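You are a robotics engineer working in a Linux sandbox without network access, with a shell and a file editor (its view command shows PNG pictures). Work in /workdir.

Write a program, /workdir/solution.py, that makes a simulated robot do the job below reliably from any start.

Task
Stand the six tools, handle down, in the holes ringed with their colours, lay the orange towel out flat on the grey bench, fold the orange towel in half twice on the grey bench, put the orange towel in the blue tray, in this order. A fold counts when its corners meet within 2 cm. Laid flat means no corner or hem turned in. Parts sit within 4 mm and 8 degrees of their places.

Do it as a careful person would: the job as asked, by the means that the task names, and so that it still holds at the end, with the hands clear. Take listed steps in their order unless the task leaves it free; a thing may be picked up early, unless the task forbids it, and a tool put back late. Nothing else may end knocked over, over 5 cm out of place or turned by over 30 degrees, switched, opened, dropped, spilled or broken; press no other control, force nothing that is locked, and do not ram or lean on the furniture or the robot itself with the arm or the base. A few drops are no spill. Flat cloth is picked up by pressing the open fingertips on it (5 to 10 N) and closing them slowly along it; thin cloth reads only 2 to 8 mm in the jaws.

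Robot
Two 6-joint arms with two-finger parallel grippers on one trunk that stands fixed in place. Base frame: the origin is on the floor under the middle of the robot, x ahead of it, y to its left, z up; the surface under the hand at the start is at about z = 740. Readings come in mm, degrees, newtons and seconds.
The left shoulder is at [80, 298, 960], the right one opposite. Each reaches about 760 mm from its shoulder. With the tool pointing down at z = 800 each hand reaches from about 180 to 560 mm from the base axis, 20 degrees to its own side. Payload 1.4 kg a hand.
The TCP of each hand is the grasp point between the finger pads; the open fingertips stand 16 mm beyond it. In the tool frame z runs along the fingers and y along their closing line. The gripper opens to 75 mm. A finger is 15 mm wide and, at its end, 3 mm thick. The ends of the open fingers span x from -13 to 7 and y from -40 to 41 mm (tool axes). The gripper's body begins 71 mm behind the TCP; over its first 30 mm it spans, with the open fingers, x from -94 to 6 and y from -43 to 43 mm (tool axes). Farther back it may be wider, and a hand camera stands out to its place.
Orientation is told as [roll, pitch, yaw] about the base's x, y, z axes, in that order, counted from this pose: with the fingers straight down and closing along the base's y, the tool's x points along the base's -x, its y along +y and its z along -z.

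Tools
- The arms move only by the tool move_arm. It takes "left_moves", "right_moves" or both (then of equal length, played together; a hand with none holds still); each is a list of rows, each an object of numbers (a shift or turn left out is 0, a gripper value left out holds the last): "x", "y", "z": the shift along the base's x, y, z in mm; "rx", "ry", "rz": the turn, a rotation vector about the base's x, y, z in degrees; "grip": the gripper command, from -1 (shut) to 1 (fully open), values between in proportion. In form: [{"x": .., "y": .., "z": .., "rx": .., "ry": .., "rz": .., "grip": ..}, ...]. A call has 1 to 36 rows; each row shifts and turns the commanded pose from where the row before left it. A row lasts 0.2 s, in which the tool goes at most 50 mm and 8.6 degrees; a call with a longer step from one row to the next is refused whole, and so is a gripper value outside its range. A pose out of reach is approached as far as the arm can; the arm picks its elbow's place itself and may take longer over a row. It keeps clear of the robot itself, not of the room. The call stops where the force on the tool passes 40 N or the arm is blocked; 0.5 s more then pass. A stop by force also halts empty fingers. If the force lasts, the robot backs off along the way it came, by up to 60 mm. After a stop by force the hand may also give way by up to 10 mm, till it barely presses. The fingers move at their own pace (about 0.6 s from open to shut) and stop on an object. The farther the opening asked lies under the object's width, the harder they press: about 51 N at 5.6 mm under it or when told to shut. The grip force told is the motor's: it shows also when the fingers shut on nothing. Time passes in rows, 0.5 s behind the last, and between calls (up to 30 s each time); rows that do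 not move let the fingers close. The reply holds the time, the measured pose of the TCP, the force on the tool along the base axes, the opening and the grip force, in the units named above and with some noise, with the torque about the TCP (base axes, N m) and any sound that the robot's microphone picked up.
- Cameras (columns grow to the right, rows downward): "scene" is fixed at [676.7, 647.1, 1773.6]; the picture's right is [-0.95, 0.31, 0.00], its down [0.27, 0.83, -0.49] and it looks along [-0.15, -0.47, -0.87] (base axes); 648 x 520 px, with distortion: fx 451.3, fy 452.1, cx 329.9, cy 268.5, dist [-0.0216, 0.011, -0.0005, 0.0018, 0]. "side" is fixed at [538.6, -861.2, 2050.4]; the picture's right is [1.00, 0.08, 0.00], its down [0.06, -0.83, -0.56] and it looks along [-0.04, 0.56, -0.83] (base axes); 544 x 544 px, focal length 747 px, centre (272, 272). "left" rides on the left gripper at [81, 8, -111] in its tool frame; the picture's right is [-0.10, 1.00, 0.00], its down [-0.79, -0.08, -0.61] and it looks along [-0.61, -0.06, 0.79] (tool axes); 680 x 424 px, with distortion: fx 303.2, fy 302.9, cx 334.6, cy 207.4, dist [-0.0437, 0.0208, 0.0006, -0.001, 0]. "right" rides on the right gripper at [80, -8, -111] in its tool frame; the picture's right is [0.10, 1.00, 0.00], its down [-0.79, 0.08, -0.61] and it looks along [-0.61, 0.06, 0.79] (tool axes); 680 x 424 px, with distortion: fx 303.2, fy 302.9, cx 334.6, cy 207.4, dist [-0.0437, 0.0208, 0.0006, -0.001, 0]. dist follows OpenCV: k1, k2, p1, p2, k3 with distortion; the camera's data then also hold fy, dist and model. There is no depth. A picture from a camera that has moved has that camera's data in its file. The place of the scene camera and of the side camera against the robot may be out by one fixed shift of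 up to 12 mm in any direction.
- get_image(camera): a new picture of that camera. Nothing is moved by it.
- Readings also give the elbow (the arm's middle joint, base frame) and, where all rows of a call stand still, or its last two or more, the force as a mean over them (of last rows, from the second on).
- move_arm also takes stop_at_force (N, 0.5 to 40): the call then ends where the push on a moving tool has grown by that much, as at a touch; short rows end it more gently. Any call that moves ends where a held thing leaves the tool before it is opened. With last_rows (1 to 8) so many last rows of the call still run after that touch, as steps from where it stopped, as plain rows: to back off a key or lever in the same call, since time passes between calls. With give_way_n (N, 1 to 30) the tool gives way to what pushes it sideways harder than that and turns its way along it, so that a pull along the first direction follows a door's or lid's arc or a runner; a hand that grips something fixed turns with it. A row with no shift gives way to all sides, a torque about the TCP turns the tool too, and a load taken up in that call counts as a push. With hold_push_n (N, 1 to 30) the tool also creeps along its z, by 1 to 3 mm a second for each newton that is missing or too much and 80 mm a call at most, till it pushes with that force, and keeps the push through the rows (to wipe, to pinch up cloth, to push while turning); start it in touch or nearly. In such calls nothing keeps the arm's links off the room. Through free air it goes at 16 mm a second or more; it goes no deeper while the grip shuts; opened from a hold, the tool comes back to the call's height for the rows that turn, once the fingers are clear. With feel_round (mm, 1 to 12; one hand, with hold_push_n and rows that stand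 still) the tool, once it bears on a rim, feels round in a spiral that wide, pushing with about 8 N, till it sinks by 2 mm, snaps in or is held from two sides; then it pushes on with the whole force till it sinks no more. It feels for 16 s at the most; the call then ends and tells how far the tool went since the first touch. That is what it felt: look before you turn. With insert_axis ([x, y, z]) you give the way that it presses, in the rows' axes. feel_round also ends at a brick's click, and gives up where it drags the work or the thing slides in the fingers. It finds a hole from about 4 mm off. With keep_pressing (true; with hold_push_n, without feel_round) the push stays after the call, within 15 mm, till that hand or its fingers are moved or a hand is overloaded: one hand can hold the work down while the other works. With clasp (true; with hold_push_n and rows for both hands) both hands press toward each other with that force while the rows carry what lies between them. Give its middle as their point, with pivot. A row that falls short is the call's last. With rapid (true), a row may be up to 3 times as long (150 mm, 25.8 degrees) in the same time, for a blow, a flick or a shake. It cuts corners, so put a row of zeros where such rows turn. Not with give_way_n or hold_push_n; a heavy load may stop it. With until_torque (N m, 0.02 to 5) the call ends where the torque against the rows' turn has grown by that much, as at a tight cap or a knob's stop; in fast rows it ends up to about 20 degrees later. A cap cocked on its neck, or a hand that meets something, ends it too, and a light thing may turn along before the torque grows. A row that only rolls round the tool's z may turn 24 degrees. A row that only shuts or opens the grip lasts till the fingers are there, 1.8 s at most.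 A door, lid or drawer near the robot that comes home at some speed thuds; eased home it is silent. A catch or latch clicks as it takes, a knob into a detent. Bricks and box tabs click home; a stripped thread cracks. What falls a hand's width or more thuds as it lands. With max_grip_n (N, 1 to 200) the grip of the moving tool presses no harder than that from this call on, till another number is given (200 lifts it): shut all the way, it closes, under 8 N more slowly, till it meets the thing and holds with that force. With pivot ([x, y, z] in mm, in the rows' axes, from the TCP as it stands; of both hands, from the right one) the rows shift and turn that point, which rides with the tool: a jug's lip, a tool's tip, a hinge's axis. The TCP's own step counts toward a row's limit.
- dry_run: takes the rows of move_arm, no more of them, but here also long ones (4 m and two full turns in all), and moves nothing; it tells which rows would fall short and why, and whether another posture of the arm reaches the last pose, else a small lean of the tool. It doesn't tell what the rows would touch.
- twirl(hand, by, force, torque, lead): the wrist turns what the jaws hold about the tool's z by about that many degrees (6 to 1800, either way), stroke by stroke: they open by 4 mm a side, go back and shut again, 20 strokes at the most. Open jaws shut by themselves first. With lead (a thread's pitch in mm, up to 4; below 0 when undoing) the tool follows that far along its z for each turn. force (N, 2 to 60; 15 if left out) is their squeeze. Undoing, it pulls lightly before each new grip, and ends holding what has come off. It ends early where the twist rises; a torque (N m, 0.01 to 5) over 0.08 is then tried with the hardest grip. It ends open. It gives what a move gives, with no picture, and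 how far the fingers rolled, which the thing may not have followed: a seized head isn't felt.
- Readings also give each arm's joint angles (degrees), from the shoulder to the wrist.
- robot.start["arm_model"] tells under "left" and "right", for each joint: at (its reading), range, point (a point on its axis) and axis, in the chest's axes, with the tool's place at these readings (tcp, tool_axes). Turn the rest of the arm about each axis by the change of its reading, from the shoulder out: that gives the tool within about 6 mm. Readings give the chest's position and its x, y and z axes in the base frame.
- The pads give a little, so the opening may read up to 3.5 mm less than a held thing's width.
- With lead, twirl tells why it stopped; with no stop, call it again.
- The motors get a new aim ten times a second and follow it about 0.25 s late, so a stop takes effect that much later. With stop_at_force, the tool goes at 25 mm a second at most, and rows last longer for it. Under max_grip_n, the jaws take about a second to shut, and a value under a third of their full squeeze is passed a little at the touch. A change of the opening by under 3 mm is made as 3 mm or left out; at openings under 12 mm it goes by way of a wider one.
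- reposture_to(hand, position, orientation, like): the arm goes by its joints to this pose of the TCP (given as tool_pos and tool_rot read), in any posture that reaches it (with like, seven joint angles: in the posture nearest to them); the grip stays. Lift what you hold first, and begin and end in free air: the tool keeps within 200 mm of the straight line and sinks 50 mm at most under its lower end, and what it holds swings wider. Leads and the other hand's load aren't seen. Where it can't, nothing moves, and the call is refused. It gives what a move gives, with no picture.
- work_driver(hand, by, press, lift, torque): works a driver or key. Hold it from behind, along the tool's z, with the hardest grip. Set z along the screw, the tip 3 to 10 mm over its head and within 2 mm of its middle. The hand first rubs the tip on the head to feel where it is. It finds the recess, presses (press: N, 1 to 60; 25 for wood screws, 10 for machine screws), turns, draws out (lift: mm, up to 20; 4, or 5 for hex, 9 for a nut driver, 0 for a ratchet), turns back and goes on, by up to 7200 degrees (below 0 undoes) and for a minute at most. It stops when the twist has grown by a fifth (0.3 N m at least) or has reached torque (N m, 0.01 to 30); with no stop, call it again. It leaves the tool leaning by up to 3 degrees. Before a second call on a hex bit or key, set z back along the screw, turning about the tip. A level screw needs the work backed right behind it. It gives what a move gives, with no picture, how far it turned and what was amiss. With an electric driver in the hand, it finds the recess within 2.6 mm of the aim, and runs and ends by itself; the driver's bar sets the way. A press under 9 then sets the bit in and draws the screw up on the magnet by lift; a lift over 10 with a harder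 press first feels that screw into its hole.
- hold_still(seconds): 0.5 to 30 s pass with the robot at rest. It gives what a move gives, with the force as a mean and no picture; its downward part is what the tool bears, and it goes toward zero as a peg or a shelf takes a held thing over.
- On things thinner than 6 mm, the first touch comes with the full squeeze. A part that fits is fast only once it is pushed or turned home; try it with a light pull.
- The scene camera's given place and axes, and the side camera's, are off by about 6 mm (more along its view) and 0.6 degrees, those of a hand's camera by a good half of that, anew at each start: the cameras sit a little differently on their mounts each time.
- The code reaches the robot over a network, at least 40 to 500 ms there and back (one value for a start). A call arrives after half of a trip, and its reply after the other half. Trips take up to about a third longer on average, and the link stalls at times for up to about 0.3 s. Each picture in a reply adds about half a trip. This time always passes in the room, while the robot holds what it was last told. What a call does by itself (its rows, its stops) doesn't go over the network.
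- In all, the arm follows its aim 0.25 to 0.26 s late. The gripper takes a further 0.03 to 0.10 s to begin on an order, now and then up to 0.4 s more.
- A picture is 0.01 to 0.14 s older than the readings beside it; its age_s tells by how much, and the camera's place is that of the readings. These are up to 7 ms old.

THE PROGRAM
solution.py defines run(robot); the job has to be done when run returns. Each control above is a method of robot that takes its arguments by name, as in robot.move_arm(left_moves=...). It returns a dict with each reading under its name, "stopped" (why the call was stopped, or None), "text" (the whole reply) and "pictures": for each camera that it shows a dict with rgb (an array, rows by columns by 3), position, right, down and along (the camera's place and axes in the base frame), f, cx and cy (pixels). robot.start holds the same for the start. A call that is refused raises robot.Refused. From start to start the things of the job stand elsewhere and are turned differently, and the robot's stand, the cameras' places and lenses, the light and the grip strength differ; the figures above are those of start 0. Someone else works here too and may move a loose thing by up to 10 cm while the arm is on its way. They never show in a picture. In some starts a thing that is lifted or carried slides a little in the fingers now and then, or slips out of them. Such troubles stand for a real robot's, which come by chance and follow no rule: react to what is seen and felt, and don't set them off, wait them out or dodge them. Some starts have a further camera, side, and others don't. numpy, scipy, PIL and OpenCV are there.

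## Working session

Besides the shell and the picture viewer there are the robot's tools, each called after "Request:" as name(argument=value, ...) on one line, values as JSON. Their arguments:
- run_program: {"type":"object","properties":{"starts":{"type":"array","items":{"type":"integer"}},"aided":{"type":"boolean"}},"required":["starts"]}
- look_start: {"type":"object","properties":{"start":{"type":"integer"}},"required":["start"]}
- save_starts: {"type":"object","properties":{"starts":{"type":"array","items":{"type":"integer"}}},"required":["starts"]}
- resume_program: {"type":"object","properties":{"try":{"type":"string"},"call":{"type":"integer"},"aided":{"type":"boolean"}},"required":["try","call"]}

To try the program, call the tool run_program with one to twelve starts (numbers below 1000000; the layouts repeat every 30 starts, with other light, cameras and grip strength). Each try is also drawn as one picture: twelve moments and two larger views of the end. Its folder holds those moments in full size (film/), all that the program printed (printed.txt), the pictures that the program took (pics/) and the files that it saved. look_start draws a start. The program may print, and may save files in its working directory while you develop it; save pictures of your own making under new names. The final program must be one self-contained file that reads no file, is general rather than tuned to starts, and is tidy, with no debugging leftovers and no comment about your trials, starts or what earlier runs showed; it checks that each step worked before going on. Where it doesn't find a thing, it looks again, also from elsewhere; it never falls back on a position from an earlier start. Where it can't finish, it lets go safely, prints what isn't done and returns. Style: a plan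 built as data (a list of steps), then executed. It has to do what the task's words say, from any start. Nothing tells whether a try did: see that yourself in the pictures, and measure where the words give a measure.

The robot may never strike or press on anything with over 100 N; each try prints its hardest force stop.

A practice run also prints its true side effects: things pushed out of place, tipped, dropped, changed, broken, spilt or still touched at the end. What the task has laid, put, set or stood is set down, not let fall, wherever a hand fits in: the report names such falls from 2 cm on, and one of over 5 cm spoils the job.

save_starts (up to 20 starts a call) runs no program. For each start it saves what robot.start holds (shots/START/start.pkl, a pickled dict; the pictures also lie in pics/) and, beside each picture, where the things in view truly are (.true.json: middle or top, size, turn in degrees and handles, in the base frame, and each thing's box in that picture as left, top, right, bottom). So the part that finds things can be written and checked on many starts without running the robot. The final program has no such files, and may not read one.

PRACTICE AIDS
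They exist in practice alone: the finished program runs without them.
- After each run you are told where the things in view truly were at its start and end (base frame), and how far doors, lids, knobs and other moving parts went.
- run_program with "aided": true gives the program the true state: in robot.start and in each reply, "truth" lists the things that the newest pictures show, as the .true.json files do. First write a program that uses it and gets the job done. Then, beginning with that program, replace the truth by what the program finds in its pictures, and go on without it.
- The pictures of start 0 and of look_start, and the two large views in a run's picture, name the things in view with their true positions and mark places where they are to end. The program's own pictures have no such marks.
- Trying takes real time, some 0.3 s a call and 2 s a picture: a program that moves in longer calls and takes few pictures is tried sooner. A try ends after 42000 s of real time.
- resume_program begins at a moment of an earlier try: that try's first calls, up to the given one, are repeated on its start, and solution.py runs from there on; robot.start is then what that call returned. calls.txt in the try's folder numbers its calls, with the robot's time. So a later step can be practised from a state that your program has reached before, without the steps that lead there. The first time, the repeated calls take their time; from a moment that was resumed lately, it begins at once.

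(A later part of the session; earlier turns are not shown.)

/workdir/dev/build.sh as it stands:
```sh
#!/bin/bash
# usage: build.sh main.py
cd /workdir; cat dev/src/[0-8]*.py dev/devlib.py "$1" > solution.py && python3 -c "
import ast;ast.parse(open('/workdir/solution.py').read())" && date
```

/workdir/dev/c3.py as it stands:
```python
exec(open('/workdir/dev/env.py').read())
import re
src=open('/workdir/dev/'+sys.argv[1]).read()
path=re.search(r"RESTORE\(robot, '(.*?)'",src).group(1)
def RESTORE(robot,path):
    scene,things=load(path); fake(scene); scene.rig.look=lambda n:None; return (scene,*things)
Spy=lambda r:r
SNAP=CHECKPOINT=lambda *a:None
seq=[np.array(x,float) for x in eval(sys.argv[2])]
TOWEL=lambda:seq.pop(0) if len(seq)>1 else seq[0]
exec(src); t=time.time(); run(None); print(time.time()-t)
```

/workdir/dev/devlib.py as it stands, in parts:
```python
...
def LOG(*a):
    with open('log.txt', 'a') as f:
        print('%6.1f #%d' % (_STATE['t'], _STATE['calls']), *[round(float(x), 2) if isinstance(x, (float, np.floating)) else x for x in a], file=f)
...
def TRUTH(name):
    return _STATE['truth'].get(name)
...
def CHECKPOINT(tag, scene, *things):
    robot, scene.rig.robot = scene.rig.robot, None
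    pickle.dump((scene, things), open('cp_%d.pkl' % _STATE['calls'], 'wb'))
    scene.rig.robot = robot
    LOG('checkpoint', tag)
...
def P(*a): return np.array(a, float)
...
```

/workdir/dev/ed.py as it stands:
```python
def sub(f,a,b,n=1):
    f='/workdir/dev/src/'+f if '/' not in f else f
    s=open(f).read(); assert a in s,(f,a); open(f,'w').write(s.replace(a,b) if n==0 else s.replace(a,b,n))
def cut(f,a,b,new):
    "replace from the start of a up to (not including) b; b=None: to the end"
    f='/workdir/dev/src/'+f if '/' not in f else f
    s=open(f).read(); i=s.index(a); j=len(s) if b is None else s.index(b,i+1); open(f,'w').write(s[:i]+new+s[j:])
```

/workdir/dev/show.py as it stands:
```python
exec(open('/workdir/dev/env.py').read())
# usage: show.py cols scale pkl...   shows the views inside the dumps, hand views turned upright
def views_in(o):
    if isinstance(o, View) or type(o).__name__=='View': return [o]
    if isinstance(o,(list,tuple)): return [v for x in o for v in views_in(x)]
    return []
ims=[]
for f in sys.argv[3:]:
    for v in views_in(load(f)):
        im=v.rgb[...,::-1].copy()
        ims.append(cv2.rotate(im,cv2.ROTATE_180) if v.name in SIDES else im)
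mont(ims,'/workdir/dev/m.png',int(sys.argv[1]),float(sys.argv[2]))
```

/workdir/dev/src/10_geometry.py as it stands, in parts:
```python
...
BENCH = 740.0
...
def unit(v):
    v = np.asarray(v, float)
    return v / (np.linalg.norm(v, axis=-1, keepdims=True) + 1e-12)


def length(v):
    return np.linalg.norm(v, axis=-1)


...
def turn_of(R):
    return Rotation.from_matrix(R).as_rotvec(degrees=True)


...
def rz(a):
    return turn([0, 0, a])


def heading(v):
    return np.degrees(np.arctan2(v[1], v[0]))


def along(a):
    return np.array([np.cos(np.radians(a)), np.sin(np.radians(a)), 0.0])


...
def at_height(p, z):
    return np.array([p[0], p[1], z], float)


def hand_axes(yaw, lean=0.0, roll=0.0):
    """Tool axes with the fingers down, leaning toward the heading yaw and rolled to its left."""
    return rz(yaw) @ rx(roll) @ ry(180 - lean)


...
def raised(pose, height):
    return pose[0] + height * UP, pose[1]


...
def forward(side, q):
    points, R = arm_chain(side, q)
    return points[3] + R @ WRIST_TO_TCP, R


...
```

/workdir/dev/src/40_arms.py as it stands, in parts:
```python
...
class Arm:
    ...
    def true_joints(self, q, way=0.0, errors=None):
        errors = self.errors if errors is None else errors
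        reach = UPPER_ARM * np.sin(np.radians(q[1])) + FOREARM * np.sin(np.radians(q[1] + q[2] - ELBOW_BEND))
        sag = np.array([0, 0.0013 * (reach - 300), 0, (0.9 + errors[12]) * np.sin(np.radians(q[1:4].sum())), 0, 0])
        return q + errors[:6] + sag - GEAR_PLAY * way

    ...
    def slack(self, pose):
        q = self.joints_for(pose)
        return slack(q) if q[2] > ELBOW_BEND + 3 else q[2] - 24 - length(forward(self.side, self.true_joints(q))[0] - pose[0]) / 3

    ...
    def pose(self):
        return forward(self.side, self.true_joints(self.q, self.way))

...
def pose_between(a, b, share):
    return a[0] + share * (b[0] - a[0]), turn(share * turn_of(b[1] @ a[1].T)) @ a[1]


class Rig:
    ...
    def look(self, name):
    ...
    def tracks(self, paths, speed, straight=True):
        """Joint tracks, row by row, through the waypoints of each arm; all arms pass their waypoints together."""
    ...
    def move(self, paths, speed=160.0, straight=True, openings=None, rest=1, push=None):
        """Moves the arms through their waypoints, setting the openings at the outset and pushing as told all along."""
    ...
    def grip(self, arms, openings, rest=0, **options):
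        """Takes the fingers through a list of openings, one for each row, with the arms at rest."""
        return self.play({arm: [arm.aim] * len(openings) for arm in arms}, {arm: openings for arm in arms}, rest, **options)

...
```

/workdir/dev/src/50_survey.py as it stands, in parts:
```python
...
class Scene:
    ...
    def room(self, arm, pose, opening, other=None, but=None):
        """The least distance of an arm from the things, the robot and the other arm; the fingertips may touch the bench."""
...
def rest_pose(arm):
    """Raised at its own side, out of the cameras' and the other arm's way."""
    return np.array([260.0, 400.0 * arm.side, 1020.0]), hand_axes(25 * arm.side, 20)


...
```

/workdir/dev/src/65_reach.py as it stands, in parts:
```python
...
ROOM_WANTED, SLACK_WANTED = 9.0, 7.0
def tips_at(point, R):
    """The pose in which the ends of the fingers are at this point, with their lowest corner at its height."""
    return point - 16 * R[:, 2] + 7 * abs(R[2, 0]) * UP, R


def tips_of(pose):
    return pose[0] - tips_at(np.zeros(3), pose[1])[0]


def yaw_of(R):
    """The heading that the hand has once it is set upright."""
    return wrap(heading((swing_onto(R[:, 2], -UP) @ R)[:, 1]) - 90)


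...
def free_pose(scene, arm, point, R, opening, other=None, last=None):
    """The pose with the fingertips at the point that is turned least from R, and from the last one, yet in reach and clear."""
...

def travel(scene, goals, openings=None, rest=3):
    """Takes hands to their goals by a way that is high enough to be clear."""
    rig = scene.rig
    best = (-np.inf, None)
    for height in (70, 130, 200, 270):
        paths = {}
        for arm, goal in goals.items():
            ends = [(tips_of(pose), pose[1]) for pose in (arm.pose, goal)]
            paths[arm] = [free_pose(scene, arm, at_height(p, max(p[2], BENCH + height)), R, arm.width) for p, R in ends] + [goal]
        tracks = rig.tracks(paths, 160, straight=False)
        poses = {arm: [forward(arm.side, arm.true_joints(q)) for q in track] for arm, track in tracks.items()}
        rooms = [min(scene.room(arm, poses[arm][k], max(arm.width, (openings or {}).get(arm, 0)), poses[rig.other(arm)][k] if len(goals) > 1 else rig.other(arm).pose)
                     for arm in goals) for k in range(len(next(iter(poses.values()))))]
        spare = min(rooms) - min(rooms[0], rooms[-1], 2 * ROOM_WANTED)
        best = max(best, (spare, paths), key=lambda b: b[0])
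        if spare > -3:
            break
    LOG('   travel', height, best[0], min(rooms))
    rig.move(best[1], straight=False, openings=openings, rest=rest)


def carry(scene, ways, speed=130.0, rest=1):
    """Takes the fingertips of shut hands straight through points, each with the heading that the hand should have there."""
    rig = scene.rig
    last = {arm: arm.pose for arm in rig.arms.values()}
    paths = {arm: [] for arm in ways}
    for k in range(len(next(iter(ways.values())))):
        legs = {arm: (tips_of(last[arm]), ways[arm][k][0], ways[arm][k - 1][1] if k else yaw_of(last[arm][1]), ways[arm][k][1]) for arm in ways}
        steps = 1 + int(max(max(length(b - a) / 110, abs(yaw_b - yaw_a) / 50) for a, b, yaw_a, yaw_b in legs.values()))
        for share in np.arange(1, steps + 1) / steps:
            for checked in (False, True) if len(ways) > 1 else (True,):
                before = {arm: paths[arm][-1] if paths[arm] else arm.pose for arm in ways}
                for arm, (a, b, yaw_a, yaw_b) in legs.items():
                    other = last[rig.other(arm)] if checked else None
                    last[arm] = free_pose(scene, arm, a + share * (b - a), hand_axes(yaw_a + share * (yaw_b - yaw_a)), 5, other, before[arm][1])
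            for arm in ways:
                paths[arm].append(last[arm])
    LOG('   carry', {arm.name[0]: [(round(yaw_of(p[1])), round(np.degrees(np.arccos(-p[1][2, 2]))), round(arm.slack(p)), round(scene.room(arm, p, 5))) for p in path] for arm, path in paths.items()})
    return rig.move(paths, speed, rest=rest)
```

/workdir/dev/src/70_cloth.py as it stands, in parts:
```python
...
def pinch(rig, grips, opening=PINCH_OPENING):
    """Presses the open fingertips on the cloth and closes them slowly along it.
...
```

```bash
cd /workdir; cat > dev/t4.py <<'E'

def off(scene, arms, opening=35, shift=0):
    scene.rig.grip(arms, [opening], rest=1)
    carry(scene, {a: [(tips_of(a.pose) + [shift, 0, 70], yaw_of(a.pose[1]))] for a in arms}, rest=2)
def ridge(scene, gap, way, flips, **k):
    "way: (x, y, z, heading from the right hand to the left)"
    return carry(scene, {a: [(P(x, y, z) + a.side * gap / 2 * along(h), h + flips[a]) for x, y, z, h in way] for a in flips}, **k)
def run(robot):
    robot = Spy(robot)
    scene, = RESTORE(robot, '/workdir/runs/022_start6/cp_98.pkl'); rig = scene.rig; L, R = rig.left, rig.right
    rig.look('scene'); c = TOWEL()
    a, b = at_height((c[0] + c[3]) / 2, BENCH), at_height((c[1] + c[2]) / 2, BENCH)
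    u = unit(a - b); y = heading(u); m = (a + b) / 2 + 6 * along(y - 90) * -1; gap = 226
    flips = {L: 0, R: 0}
    grips = {k: (tips_at(m + k.side * gap / 2 * u, hand_axes(y + flips[k])), np.zeros(3)) for k in flips}
    travel(scene, {a: raised(p, 50) for a, (p, _) in grips.items()}, openings={L: 60, R: 60})
    pinch(rig, grips, 60)
    SNAP(rig, 'shut', ['left', 'right'])
    ridge(scene, gap, [(m[0], m[1], 960, y), (420, -60, 965, 45), (410, -130, 965, 0)], flips, speed=110, rest=4)
    SNAP(rig, 'hang', ['scene', 'side'])
    CHECKPOINT('hang', scene)
    ridge(scene, gap, [(410, -130, 925, 0), (410, -30, 872, 0), (410, 80, 768, 0), (410, 112, 754, 0)], flips, speed=100, rest=2)
    SNAP(rig, 'down', ['scene', 'left', 'right'])
    off(scene, [L, R], 45, 0)
    travel(scene, {L: rest_pose(L), R: tips_at(P(440, -60, 900), hand_axes(0, 10))})
    SNAP(rig, 'half', ['scene', 'right'])
    CHECKPOINT('half', scene)
E
python3 dev/c3.py t4.py "[[[250,138,743],[265,-150,752],[677,-137,743],[650,157,750]]]"; dev/build.sh dev/t4.py
```

```text
   travel 70 6.38 24.38
  shut [ -8.7   4.9 -10.3] [-0.1 -0.3 -1.8] 4 [ -6.   -2.4 -10.8] [ 0.5 -0.5 -1.6] 4
   carry {'l': [(94, 15, 12, 72), (94, 15, 12, 147), (95, 17, 10, 182), (70, 16, 24, 178), (45, 24, 28, 168), (22, 56, 61, 181), (9, 65, 60, 168)], 'r': [(94, 0, 28, 75), (94, 0, 13, 113), (94, 8, 9, 168), (70, 8, 14, 182), (45, 0, 8, 185), (22, 0, 9, 175), (0, 0, 10, 159)]}
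   carry {'l': [(9, 65, 64, 150), (9, 65, 66, 124), (7, 38, 10, 117), (4, 34, 9, 101), (1, 17, 13, 59), (0, 8, 28, 50)], 'r': [(0, 0, 19, 137), (0, 0, 23, 127), (0, 0, 26, 122), (0, 0, 31, 88), (0, 0, 32, 45), (0, 0, 27, 37)]}
   carry {'l': [(15, 8, 22, 93)], 'r': [(0, 0, 15, 93)]}
   travel 270 -7.77 -5.45
2.2270283699035645
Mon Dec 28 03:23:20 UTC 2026
```

```bash
cd /workdir; cat > dev/t4.py <<'E'

def run(robot):
    robot = Spy(robot)
    scene, = RESTORE(robot, '/workdir/runs/026_start6/cp_118.pkl'); rig = scene.rig; L, R = rig.left, rig.right
    SNAP(rig, 'tray', ['right'])
    pose = tips_at(P(511, -200, 752), hand_axes(0, 0))
    rig.move({R: [raised(pose, 150)]}, openings={R: 40}, straight=False, rest=3)
    SNAP(rig, 'tray', ['right', 'scene'])
    rig.move({R: [pose]}, speed=80, rest=2)
    rig.grip([R], [0], rest=1)
    LOG(R.width, R.force)
    for d in (10, 20, 40, 60):
        rig.move({R: [(pose[0] - [0, d, 0], pose[1])]}, speed=50, rest=3)
        rig.look('scene'); o = TRUTH('blue tray')
        LOG(d, R.pose[0] - pose[0], R.force, o and (o['centre'], o['yaw'], o.get('tilt')))
        if abs(R.force[1]) > 20: break
    SNAP(rig, 'tray', ['right', 'scene'])
    rig.grip([R], [40], rest=1)
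    rig.move({R: [raised(R.pose, 100)]}, rest=2)
    rig.look('scene'); LOG(TRUTH('blue tray'))
E
dev/build.sh dev/t4.py
```

```text
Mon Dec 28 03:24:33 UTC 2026
```

Request:
resume_program(try="runs/026_start6", call=118, aided=true)

```text
start 6: the program ran to its end; ended at 225 s after 19 calls; force stops 0; side effects: towel tray was pushed out of place; picture: runs/028_start6/film.png
truly, at the start (base frame, mm): tool stand middle [601.0, 297.0, 772.0], turned -96.0 degrees; red mop brush middle [318.0, 330.0, 770.0], turned -6.0 degrees; blue ball stylus middle [361.0, 327.0, 770.0], turned -6.0 degrees; yellow sponge stick middle [403.0, 322.0, 770.0], turned -6.0 degrees; green rubber shaper middle [447.0, 320.0, 770.0], turned -6.0 degrees; purple liner brush middle [489.0, 312.0, 770.0], turned -6.0 degrees; black hole punch middle [532.0, 307.0, 770.0], turned -6.0 degrees; orange towel middle [459.0, 23.0, 762.0], its own corners [[385.0, 69.0, 743.0], [453.0, -39.0, 745.0], [578.0, -75.0, 747.0], [444.0, 84.0, 764.0]], 30% lying open; grey bench top [480.0, 15.0, 740.0], turned -90.0 degrees; blue tray top [511.0, -317.0, 744.0], turned -91.0 degrees; tool board middle [466.0, 312.0, 754.0], turned -96.0 degrees
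truly, at the end (base frame, mm): tool stand middle [601.0, 297.0, 772.0], turned -96.0 degrees; red mop brush middle [318.0, 330.0, 770.0], turned -6.0 degrees; blue ball stylus middle [361.0, 327.0, 770.0], turned -6.0 degrees; yellow sponge stick middle [403.0, 322.0, 770.0], turned -6.0 degrees; green rubber shaper middle [447.0, 320.0, 770.0], turned -6.0 degrees; purple liner brush middle [489.0, 312.0, 770.0], turned -6.0 degrees; black hole punch middle [532.0, 307.0, 770.0], turned -6.0 degrees; orange towel middle [382.0, -9.0, 747.0], its own corners [[482.0, 133.0, 744.0], [459.0, -159.0, 743.0], [474.0, -164.0, 743.0], [492.0, 130.0, 747.0]], 50% lying open; grey bench top [480.0, 15.0, 740.0], turned -90.0 degrees; blue tray top [511.0, -375.0, 744.0], turned -90.0 degrees; blue tray middle [511.0, -375.0, 755.0], turned -90.0 degrees; tool board middle [466.0, 312.0, 754.0], turned -96.0 degrees
```

```bash
cd /workdir; cut -c1-350 runs/028_start6/log.txt | grep -v 'carry\|travel'; python3 dev/show.py 3 0.8 runs/028_start6/d00[23]*.pkl
```

```text
 207.8 #119 SNAP 1 tray [[482, 133, 744], [459, -159, 743], [474, -164, 743], [492, 130, 747]] 0.5 766.0 {}
 210.6 #122 SNAP 2 tray [[482, 133, 744], [459, -159, 743], [474, -164, 743], [492, 130, 747]] 0.5 766.0 {}
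 214.5 #124 2.5 [-1.3 -0.9  3.4]
 216.1 #126 10 [-0.4 -5.7  0.1] [ 4.8  2.2 -0.1] ([512.0, -325.0, 755.0], -90.0, 0)
 217.7 #128 20 [ -0.6 -15.2   0.1] [6.7 2.3 0.8] ([512.0, -335.0, 755.0], -90.0, 0)
 219.5 #130 40 [ -1.  -34.9  -0.1] [6.2 1.6 0.7] ([511.0, -355.0, 755.0], -90.0, 0)
 221.4 #132 60 [  0.  -55.3   0.2] [ 4.4  1.5 -0.1] ([511.0, -375.0, 755.0], -90.0, 0)
 221.4 #134 SNAP 3 tray [[482, 133, 744], [459, -159, 743], [474, -164, 743], [492, 130, 747]] 0.5 766.0 {}
 225.1 #137 {'name': 'blue tray', 'centre': [511.0, -375.0, 755.0], 'size': [240.0, 300.0, 30.0], 'yaw': -90.0, 'tilt': 0, 'foot_top_z': [740.0, 770.0]}
```

View /workdir/dev/m.png

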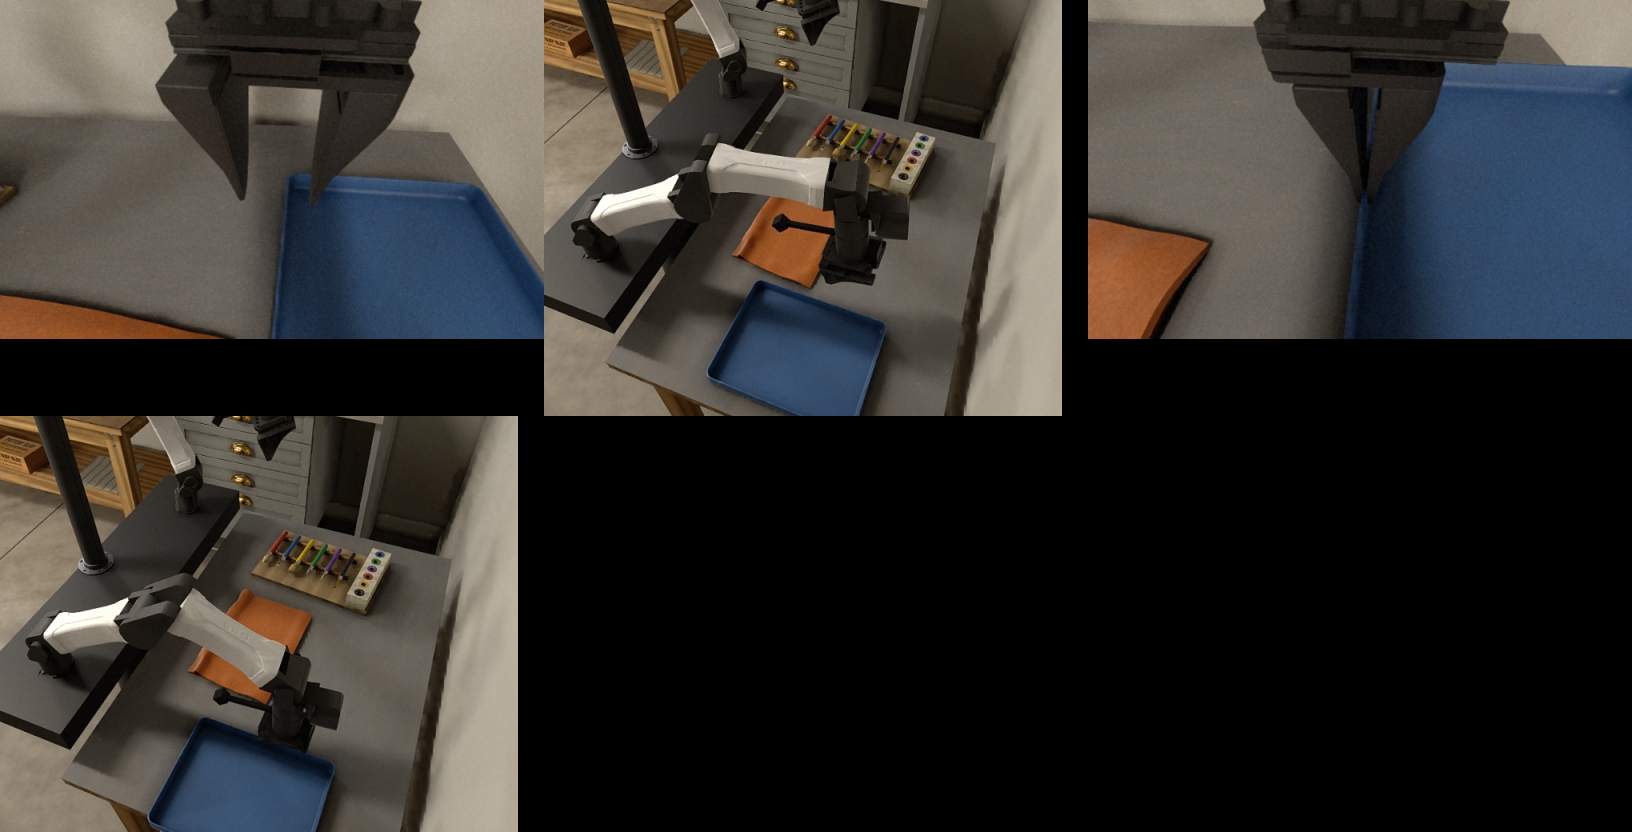

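```bash
cd /workdir; python3 - <<'E'
import sys; sys.path.insert(0,'/workdir/dev')
from ed import *
cut('65_reach.py','def carry(',None,'''def carry(scene, ways, speed=130.0, rest=1):
    """Takes the fingertips straight through points, each with the axes that the hand should have there."""
    rig = scene.rig
    last = {arm: arm.pose for arm in rig.arms.values()}
    ways = {arm: [(tips_of(arm.pose), arm.pose[1])] + way for arm, way in ways.items()}
    paths = {arm: [] for arm in ways}
    for k in range(1, len(next(iter(ways.values())))):
        steps = 1 + int(max(max(length(way[k][0] - way[k - 1][0]) / 110, length(turn_of(way[k][1] @ way[k - 1][1].T)) / 40) for way in ways.values()))
        for share in np.arange(1, steps + 1) / steps:
            before = dict(last)
            for checked in (False, True) if len(ways) > 1 else (True,):
                for arm, way in ways.items():
                    other = last[rig.other(arm)] if checked else None
                    last[arm] = free_pose(scene, arm, *pose_between(way[k - 1], way[k], share), arm.width, other, before[arm][1])
            for arm in ways:
                paths[arm].append(last[arm])
    LOG('   carry', {arm.name[0]: ' '.join('%d/%d/%d/%d' % (yaw_of(p[1]), np.degrees(np.arccos(-p[1][2, 2])), arm.slack(p), scene.room(arm, p, arm.width, paths[rig.other(arm)][k] if len(paths) > 1 else None)) for k, p in enumerate(path)) for arm, path in paths.items()})
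    return rig.move(paths, speed, rest=rest)
''')
E
cat > dev/t4.py <<'E'

def off(scene, arms, opening=35):
    scene.rig.grip(arms, [opening], rest=1)
    carry(scene, {a: [(tips_of(a.pose) + [0, 0, 70], a.pose[1])] for a in arms}, rest=2)
def ridge(scene, gap, way, axes, **k):
    "way: (x, y, z, heading from the right hand to the left); axes at heading 0"
    return carry(scene, {a: [(P(x, y, z) + a.side * gap / 2 * along(h), rz(h) @ axes[a]) for x, y, z, h in way] for a in axes}, **k)
def run(robot):
    robot = Spy(robot)
    scene, = RESTORE(robot, '/workdir/runs/022_start6/cp_98.pkl'); rig = scene.rig; L, R = rig.left, rig.right
    rig.look('scene'); c = TOWEL()
    a, b = at_height((c[0] + c[3]) / 2, BENCH), at_height((c[1] + c[2]) / 2, BENCH)
    u = unit(a - b); y = heading(u); m = (a + b) / 2 + 6 * along(y - 90); gap = 210
    axes = {L: hand_axes(180, 14), R: hand_axes(0, 14)}
    grips = {k: (tips_at(m + k.side * gap / 2 * u, rz(y) @ axes[k]), np.zeros(3)) for k in axes}
    LOG([(k.slack(p), scene.room(k, p, 60, grips[rig.other(k)][0])) for k, (p, _) in grips.items()])
    travel(scene, {a: raised(p, 50) for a, (p, _) in grips.items()}, openings={L: 60, R: 60})
    pinch(rig, grips, 60)
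    SNAP(rig, 'shut', ['left'])
    ridge(scene, gap, [(m[0], m[1], 950, y), (590, -25, 950, 90)], axes, speed=110, rest=4)
    SNAP(rig, 'hang', ['scene'])
    ridge(scene, gap, [(575, -25, 922, 90), (480, -25, 872, 90), (372, -25, 768, 90), (342, -25, 754, 90)], axes, speed=100, rest=2)
    off(scene, [L, R], 45)
    SNAP(rig, 'half', ['scene'])
    CHECKPOINT('half', scene)
    c = TOWEL()
    u = unit((c[0] + c[3] - c[1] - c[2]) * [1, 1, 0]); y = heading(u) + 90; gap = 170
    m = at_height(c.mean(0) + 101 * along(y), BENCH) + 5 * u
    axes = {L: hand_axes(180, 26), R: hand_axes(180, 12)}
    grips = {k: (tips_at(m + k.side * gap / 2 * along(y), rz(y) @ axes[k]), np.zeros(3)) for k in axes}
    LOG([(k.slack(p), scene.room(k, p, 74, grips[rig.other(k)][0])) for k, (p, _) in grips.items()])
    travel(scene, {a: raised(p, 50) for a, (p, _) in grips.items()}, openings={L: 74, R: 74})
    pinch(rig, grips, 74)
    SNAP(rig, 'shut', ['left', 'right'])
    ridge(scene, gap, [(m[0], m[1], 900, y), (530, -10, 900, 105)], axes, speed=110, rest=4)
    SNAP(rig, 'hang', ['scene', 'side'])
    CHECKPOINT('hang', scene)
    ridge(scene, gap, [(525, -10, 862, 105), (435, -34, 817, 105), (375, -50, 770, 105), (340, -60, 758, 105)], axes, speed=90, rest=2)
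    SNAP(rig, 'down', ['scene', 'left', 'right'])
    off(scene, [L, R], 45)
    travel(scene, {L: rest_pose(L), R: tips_at(P(470, -100, 870), hand_axes(20, 0))})
    SNAP(rig, 'quarter', ['scene', 'right'])
    CHECKPOINT('quarter', scene)
E
python3 dev/c3.py t4.py "[[[250,138,743],[265,-150,752],[677,-137,743],[650,157,750]],[[522,121,743],[522,-171,752],[522,-171,743],[522,121,750]]]"; dev/build.sh dev/t4.py
```

```text
[(np.float64(49.81154204943285), np.float64(35.90094187221189)), (np.float64(44.462639914489685), np.float64(35.90094187221189))]
   travel 70 24.21 42.21
  shut [ -8.9   2.7 -10.2] [-0.1 -0.3 -1.8] 4 [ -7.7  -5.4 -11. ] [ 0.5 -0.5 -1.6] 4
   carry {'l': '-85/13/37/58 -85/13/24/56 -85/14/7/59 -89/25/27/73 -92/31/21/80', 'r': '93/13/32/58 93/13/18/56 95/18/17/58 93/24/25/73 92/31/31/79'}
   carry {'l': '-91/24/10/72 -90/14/19/54 -90/14/38/53 -90/14/55/46 -90/14/56/41', 'r': '91/24/23/72 90/14/21/54 90/14/40/53 90/14/55/46 90/14/48/41'}
   carry {'l': '-90/13/47/41', 'r': '89/14/48/41'}
[(np.float64(64.60178439237959), np.float64(-0.07558203851642187)), (np.float64(19.177299016994162), np.float64(-0.7611907750291653))]
   travel 270 -3.04 -30.75
  shut [ -9.5   8.  -10. ] [-0.1 -0.3 -1.8] 4 [ -6.8  -7.  -14.7] [ 0.5 -0.5 -1.6] 4
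   carry {'l': '2/37/48/8 5/52/38/17 -37/65/30/22 -77/38/58/11', 'r': '0/11/6/7 0/19/16/16 -38/16/9/23 -76/18/22/11'}
   carry {'l': '-77/38/65/9 -77/39/48/10 -77/40/35/12 -76/40/29/13', 'r': '-75/13/12/11 -75/12/20/10 -75/12/18/12 -75/12/17/13'}
   carry {'l': '-76/40/34/14', 'r': '-75/11/17/14'}
   travel 70 0.0 15.13
3.183535099029541
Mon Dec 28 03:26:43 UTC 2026
```

```bash
cd /workdir; python3 - <<'E'
import sys; sys.path.insert(0,'/workdir/dev')
from ed import *
cut('65_reach.py','def travel(','def carry(','''def travel(scene, goals, openings=None, rest=3):
    """Takes hands to their goals by a way that is high and wide enough to be clear."""
    rig = scene.rig
    widths = {arm: max(arm.width, (openings or {}).get(arm, 0)) for arm in goals}
    best = (-np.inf, None)
    for height, apart in ((70, 0), (70, 50), (130, 0), (130, 60), (200, 0), (200, 100), (270, 0), (270, 140)):
        paths = {}
        for arm, goal in goals.items():
            other = rig.other(arm)
            paths[arm] = []
            for pose, beside in ((arm.pose, other.pose), (goal, goals.get(other, other.pose))):
                tips = tips_of(pose)
                away = apart * along(heading(tips - tips_of(beside))) * (length(tips - tips_of(beside)) < 350)
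                paths[arm].append(free_pose(scene, arm, at_height(tips + away, max(tips[2], BENCH + height)), pose[1], widths[arm]))
            paths[arm].append(goal)
        poses = {arm: [forward(arm.side, arm.true_joints(q)) for q in track] for arm, track in rig.tracks(paths, 160, straight=False).items()}
        rooms = [min(scene.room(arm, poses[arm][k], widths[arm], poses[rig.other(arm)][k] if len(goals) > 1 else rig.other(arm).pose) for arm in goals)
                 for k in range(len(next(iter(poses.values()))))]
        spare = min(rooms) - min(rooms[0], rooms[-1], 2 * ROOM_WANTED)
        best = max(best, (spare, paths), key=lambda b: b[0])
        if spare > -3:
            break
    LOG('   travel', height, apart, best[0], min(rooms))
    rig.move(best[1], straight=False, openings=openings, rest=rest)


''')
sub('/workdir/dev/t4.py','''    axes = {L: hand_axes(180, 26), R: hand_axes(180, 12)}
''','''    best = (-99, None)
    for ln in range(10, 46, 3):
        for lf in range(0, 25, 3):
            axes = {L: hand_axes(180, ln), R: hand_axes(180, lf)}
            ps = {k: tips_at(m + k.side * gap / 2 * along(y), rz(y) @ axes[k]) for k in axes}
            q = min(min(k.slack(raised(p, 40)) - 7, scene.room(k, p, 74, ps[rig.other(k)]) - 12, 0) for k, p in ps.items()) - 0.01 * (ln + lf)
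            best = max(best, (q, axes, ln, lf), key=lambda b: b[0])
    axes = best[1]; LOG(best[0], best[2:])
    travel(scene, {a: rest_pose(a) for a in axes})
''')
E
python3 dev/c3.py t4.py "[[[250,138,743],[265,-150,752],[677,-137,743],[650,157,750]],[[522,121,743],[522,-171,752],[522,-171,743],[522,121,750]]]" | tail -12; dev/build.sh dev/t4.py
```

```text
   carry {'l': '-91/24/10/72 -90/14/19/54 -90/14/38/53 -90/14/55/46 -90/14/56/41', 'r': '91/24/23/72 90/14/21/54 90/14/40/53 90/14/55/46 90/14/48/41'}
   carry {'l': '-90/13/47/41', 'r': '89/14/48/41'}
-6.75 (13, 18)
   travel 70 0 23.8 41.8
[(np.float64(54.955020605349695), np.float64(5.5555915935116555)), (np.float64(35.14075130315957), np.float64(5.5555915935116555))]
   travel 270 140 -8.17 -3.27
  shut [-6.4  5.9 -9.1] [-0.1 -0.3 -1.8] 4 [ -9.3  -8.1 -15.2] [ 0.5 -0.5 -1.6] 4
   carry {'l': '8/39/39/29 3/49/38/32 -37/68/28/15 -79/57/48/12', 'r': '-1/14/27/17 -3/23/32/20 -38/22/18/15 -77/22/19/15'}
   carry {'l': '-79/57/46/13 -79/57/44/14 -78/50/32/10 -77/51/22/14 -77/51/17/17', 'r': '-77/22/19/15 -76/18/8/14 -75/18/17/10 -75/18/15/15 -75/18/13/19'}
   carry {'l': '-77/51/20/20', 'r': '-75/17/14/20'}
   travel 70 0 2.37 20.37
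4.559679269790649
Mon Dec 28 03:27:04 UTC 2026
```

```bash
cd /workdir; wc -l dev/src/*.py dev/*.py; cat dev/src/10_geometry.py
```

```text
   148 dev/src/10_geometry.py
   112 dev/src/20_views.py
   206 dev/src/30_board.py
   248 dev/src/40_arms.py
   277 dev/src/50_survey.py
   361 dev/src/60_tools.py
    94 dev/src/65_reach.py
    38 dev/src/70_cloth.py
    21 dev/a1.py
    31 dev/a2.py
    48 dev/a3.py
    32 dev/a4.py
    19 dev/a5.py
    12 dev/a6.py
    29 dev/a7.py
    18 dev/a8.py
    22 dev/a9.py
    21 dev/b1.py
    14 dev/b2.py
    14 dev/b3.py
    12 dev/b4.py
     8 dev/b5.py
     9 dev/b6.py
    16 dev/b7.py
    24 dev/b8.py
     9 dev/c1.py
    14 dev/c2.py
    11 dev/c3.py
    13 dev/c4.py
    16 dev/c5.py
     9 dev/crop.py
    74 dev/devlib.py
     7 dev/ed.py
    41 dev/env.py
    42 dev/kin0.py
     6 dev/lay.py
    17 dev/mont.py
    12 dev/show.py
    38 dev/t1.py
    18 dev/t2.py
    33 dev/t3.py
    51 dev/t4.py
    21 dev/t5.py
   115 dev/vis0.py
  2381 total
from functools import lru_cache

import cv2
import numpy as np
from scipy.ndimage import gaussian_filter1d
from scipy.optimize import least_squares, linear_sum_assignment
from scipy.spatial.distance import cdist
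from scipy.spatial.transform import Rotation

# Lengths are in mm and angles in degrees.

BENCH = 740.0
UP = np.array([0.0, 0.0, 1.0])


class Failure(Exception):
    """A step could not be done."""


# ---------------------------------------------------------------- geometry

def unit(v):
    v = np.asarray(v, float)
    return v / (np.linalg.norm(v, axis=-1, keepdims=True) + 1e-12)


def length(v):
    return np.linalg.norm(v, axis=-1)


def turn(vector):
    return cv2.Rodrigues(np.radians(np.asarray(vector, float)))[0]


def turn_of(R):
    return Rotation.from_matrix(R).as_rotvec(degrees=True)


def rx(a):
    return turn([a, 0, 0])


def ry(a):
    return turn([0, a, 0])


def rz(a):
    return turn([0, 0, a])


def heading(v):
    return np.degrees(np.arctan2(v[1], v[0]))


def along(a):
    return np.array([np.cos(np.radians(a)), np.sin(np.radians(a)), 0.0])


def wrap(a, period=360.0):
    return (a + period / 2) % period - period / 2


def at_height(p, z):
    return np.array([p[0], p[1], z], float)


def hand_axes(yaw, lean=0.0, roll=0.0):
    """Tool axes with the fingers down, leaning toward the heading yaw and rolled to its left."""
    return rz(yaw) @ rx(roll) @ ry(180 - lean)


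def nudged(pose, x):
    """A pose shifted by x[:3] and turned about its own origin by x[3:6]."""
    return pose[0] + x[:3], turn(x[3:6]) @ pose[1]


def chain(a, b):
    """The pose b, given in the frame a, as seen from outside that frame."""
    return a[0] + a[1] @ b[0], a[1] @ b[1]


def undo(pose):
    return -pose[1].T @ pose[0], pose[1].T


def raised(pose, height):
    return pose[0] + height * UP, pose[1]


def swing_onto(a, b):
    """The least turn that takes the direction a to b."""
    return turn(unit(np.cross(a, b)) * np.degrees(np.arctan2(length(np.cross(a, b)), np.dot(a, b))))


# ---------------------------------------------------------------- arm kinematics
# Joints, counted alike on both sides: swing, shoulder, elbow, wrist pitch, wrist yaw, wrist roll.

SIDES = {'left': 1, 'right': -1}
UPPER_ARM, FOREARM, WRIST_LINK, SHOULDER_OUT, ELBOW_BEND = 264.0, 252.2, 74.0, 20.0, 13.76
WRIST_TO_TCP = np.array([43.97, 0.0, 166.3])


def arm_base(side):
    return np.array([60.0, 300.0 * side, 960.0])


def arm_chain(side, q):
    """Shoulder, elbow, wrist pitch joint, wrist centre, and the tool's axes."""
    pitch = q[1] + q[2] + q[3]
    a = np.radians([90, q[1], q[1] + q[2] - ELBOW_BEND, pitch])
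    links = np.array([SHOULDER_OUT, UPPER_ARM, FOREARM, WRIST_LINK])
    points = arm_base(side) + np.outer(np.cumsum(links * np.sin(a)), along(q[0])) + np.outer(np.cumsum(links * np.cos(a)), UP)
    return points, rz(q[0]) @ ry(pitch) @ rx(q[4]) @ rz(q[5])


def forward(side, q):
    points, R = arm_chain(side, q)
    return points[3] + R @ WRIST_TO_TCP, R


def inverse(side, p, R):
    w = p - R @ WRIST_TO_TCP - arm_base(side)
    swing = heading(w)
    M = rz(-swing) @ R
    pitch = np.degrees(np.arctan2(M[0, 2], M[2, 2])) % 360
    yaw = np.degrees(np.arcsin(np.clip(-M[1, 2], -1, 1)))
    roll = np.degrees(np.arctan2(M[1, 0], M[1, 1]))
    out = np.hypot(w[0], w[1]) - SHOULDER_OUT - WRIST_LINK * np.sin(np.radians(pitch))
    up = w[2] - WRIST_LINK * np.cos(np.radians(pitch))
    bend = np.arccos(np.clip((out ** 2 + up ** 2 - UPPER_ARM ** 2 - FOREARM ** 2) / (2 * UPPER_ARM * FOREARM), -1, 1))
    shoulder = np.degrees(np.arctan2(out, up) - np.arctan2(FOREARM * np.sin(bend), UPPER_ARM + FOREARM * np.cos(bend)))
    elbow = np.degrees(bend) + ELBOW_BEND
    return np.array([swing, shoulder, elbow, pitch - shoulder - elbow, yaw, roll])


def slack(q):
    """Degrees left to the nearest joint limit, or to a nearly stretched elbow."""
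    return min(q[1] + 60, 112 - q[1], q[2] - 24, 170 - q[2], 88 - abs(q[3]), 88 - abs(q[4]), 118 - abs(q[5]))


def jacobian(side, q):
    """Shift (mm) and turn (degrees) of the tool for one degree at each joint."""
    points, R = arm_chain(side, q)
    tcp = points[3] + R @ WRIST_TO_TCP
    across = along(q[0] + 90)
    axes = np.array([UP, across, across, across, R @ rz(-q[5])[:, 0], R[:, 2]])
    pivots = np.array([arm_base(side), *points, points[3]])
    return np.vstack([np.radians(np.cross(axes, tcp - pivots)).T, axes.T])
```

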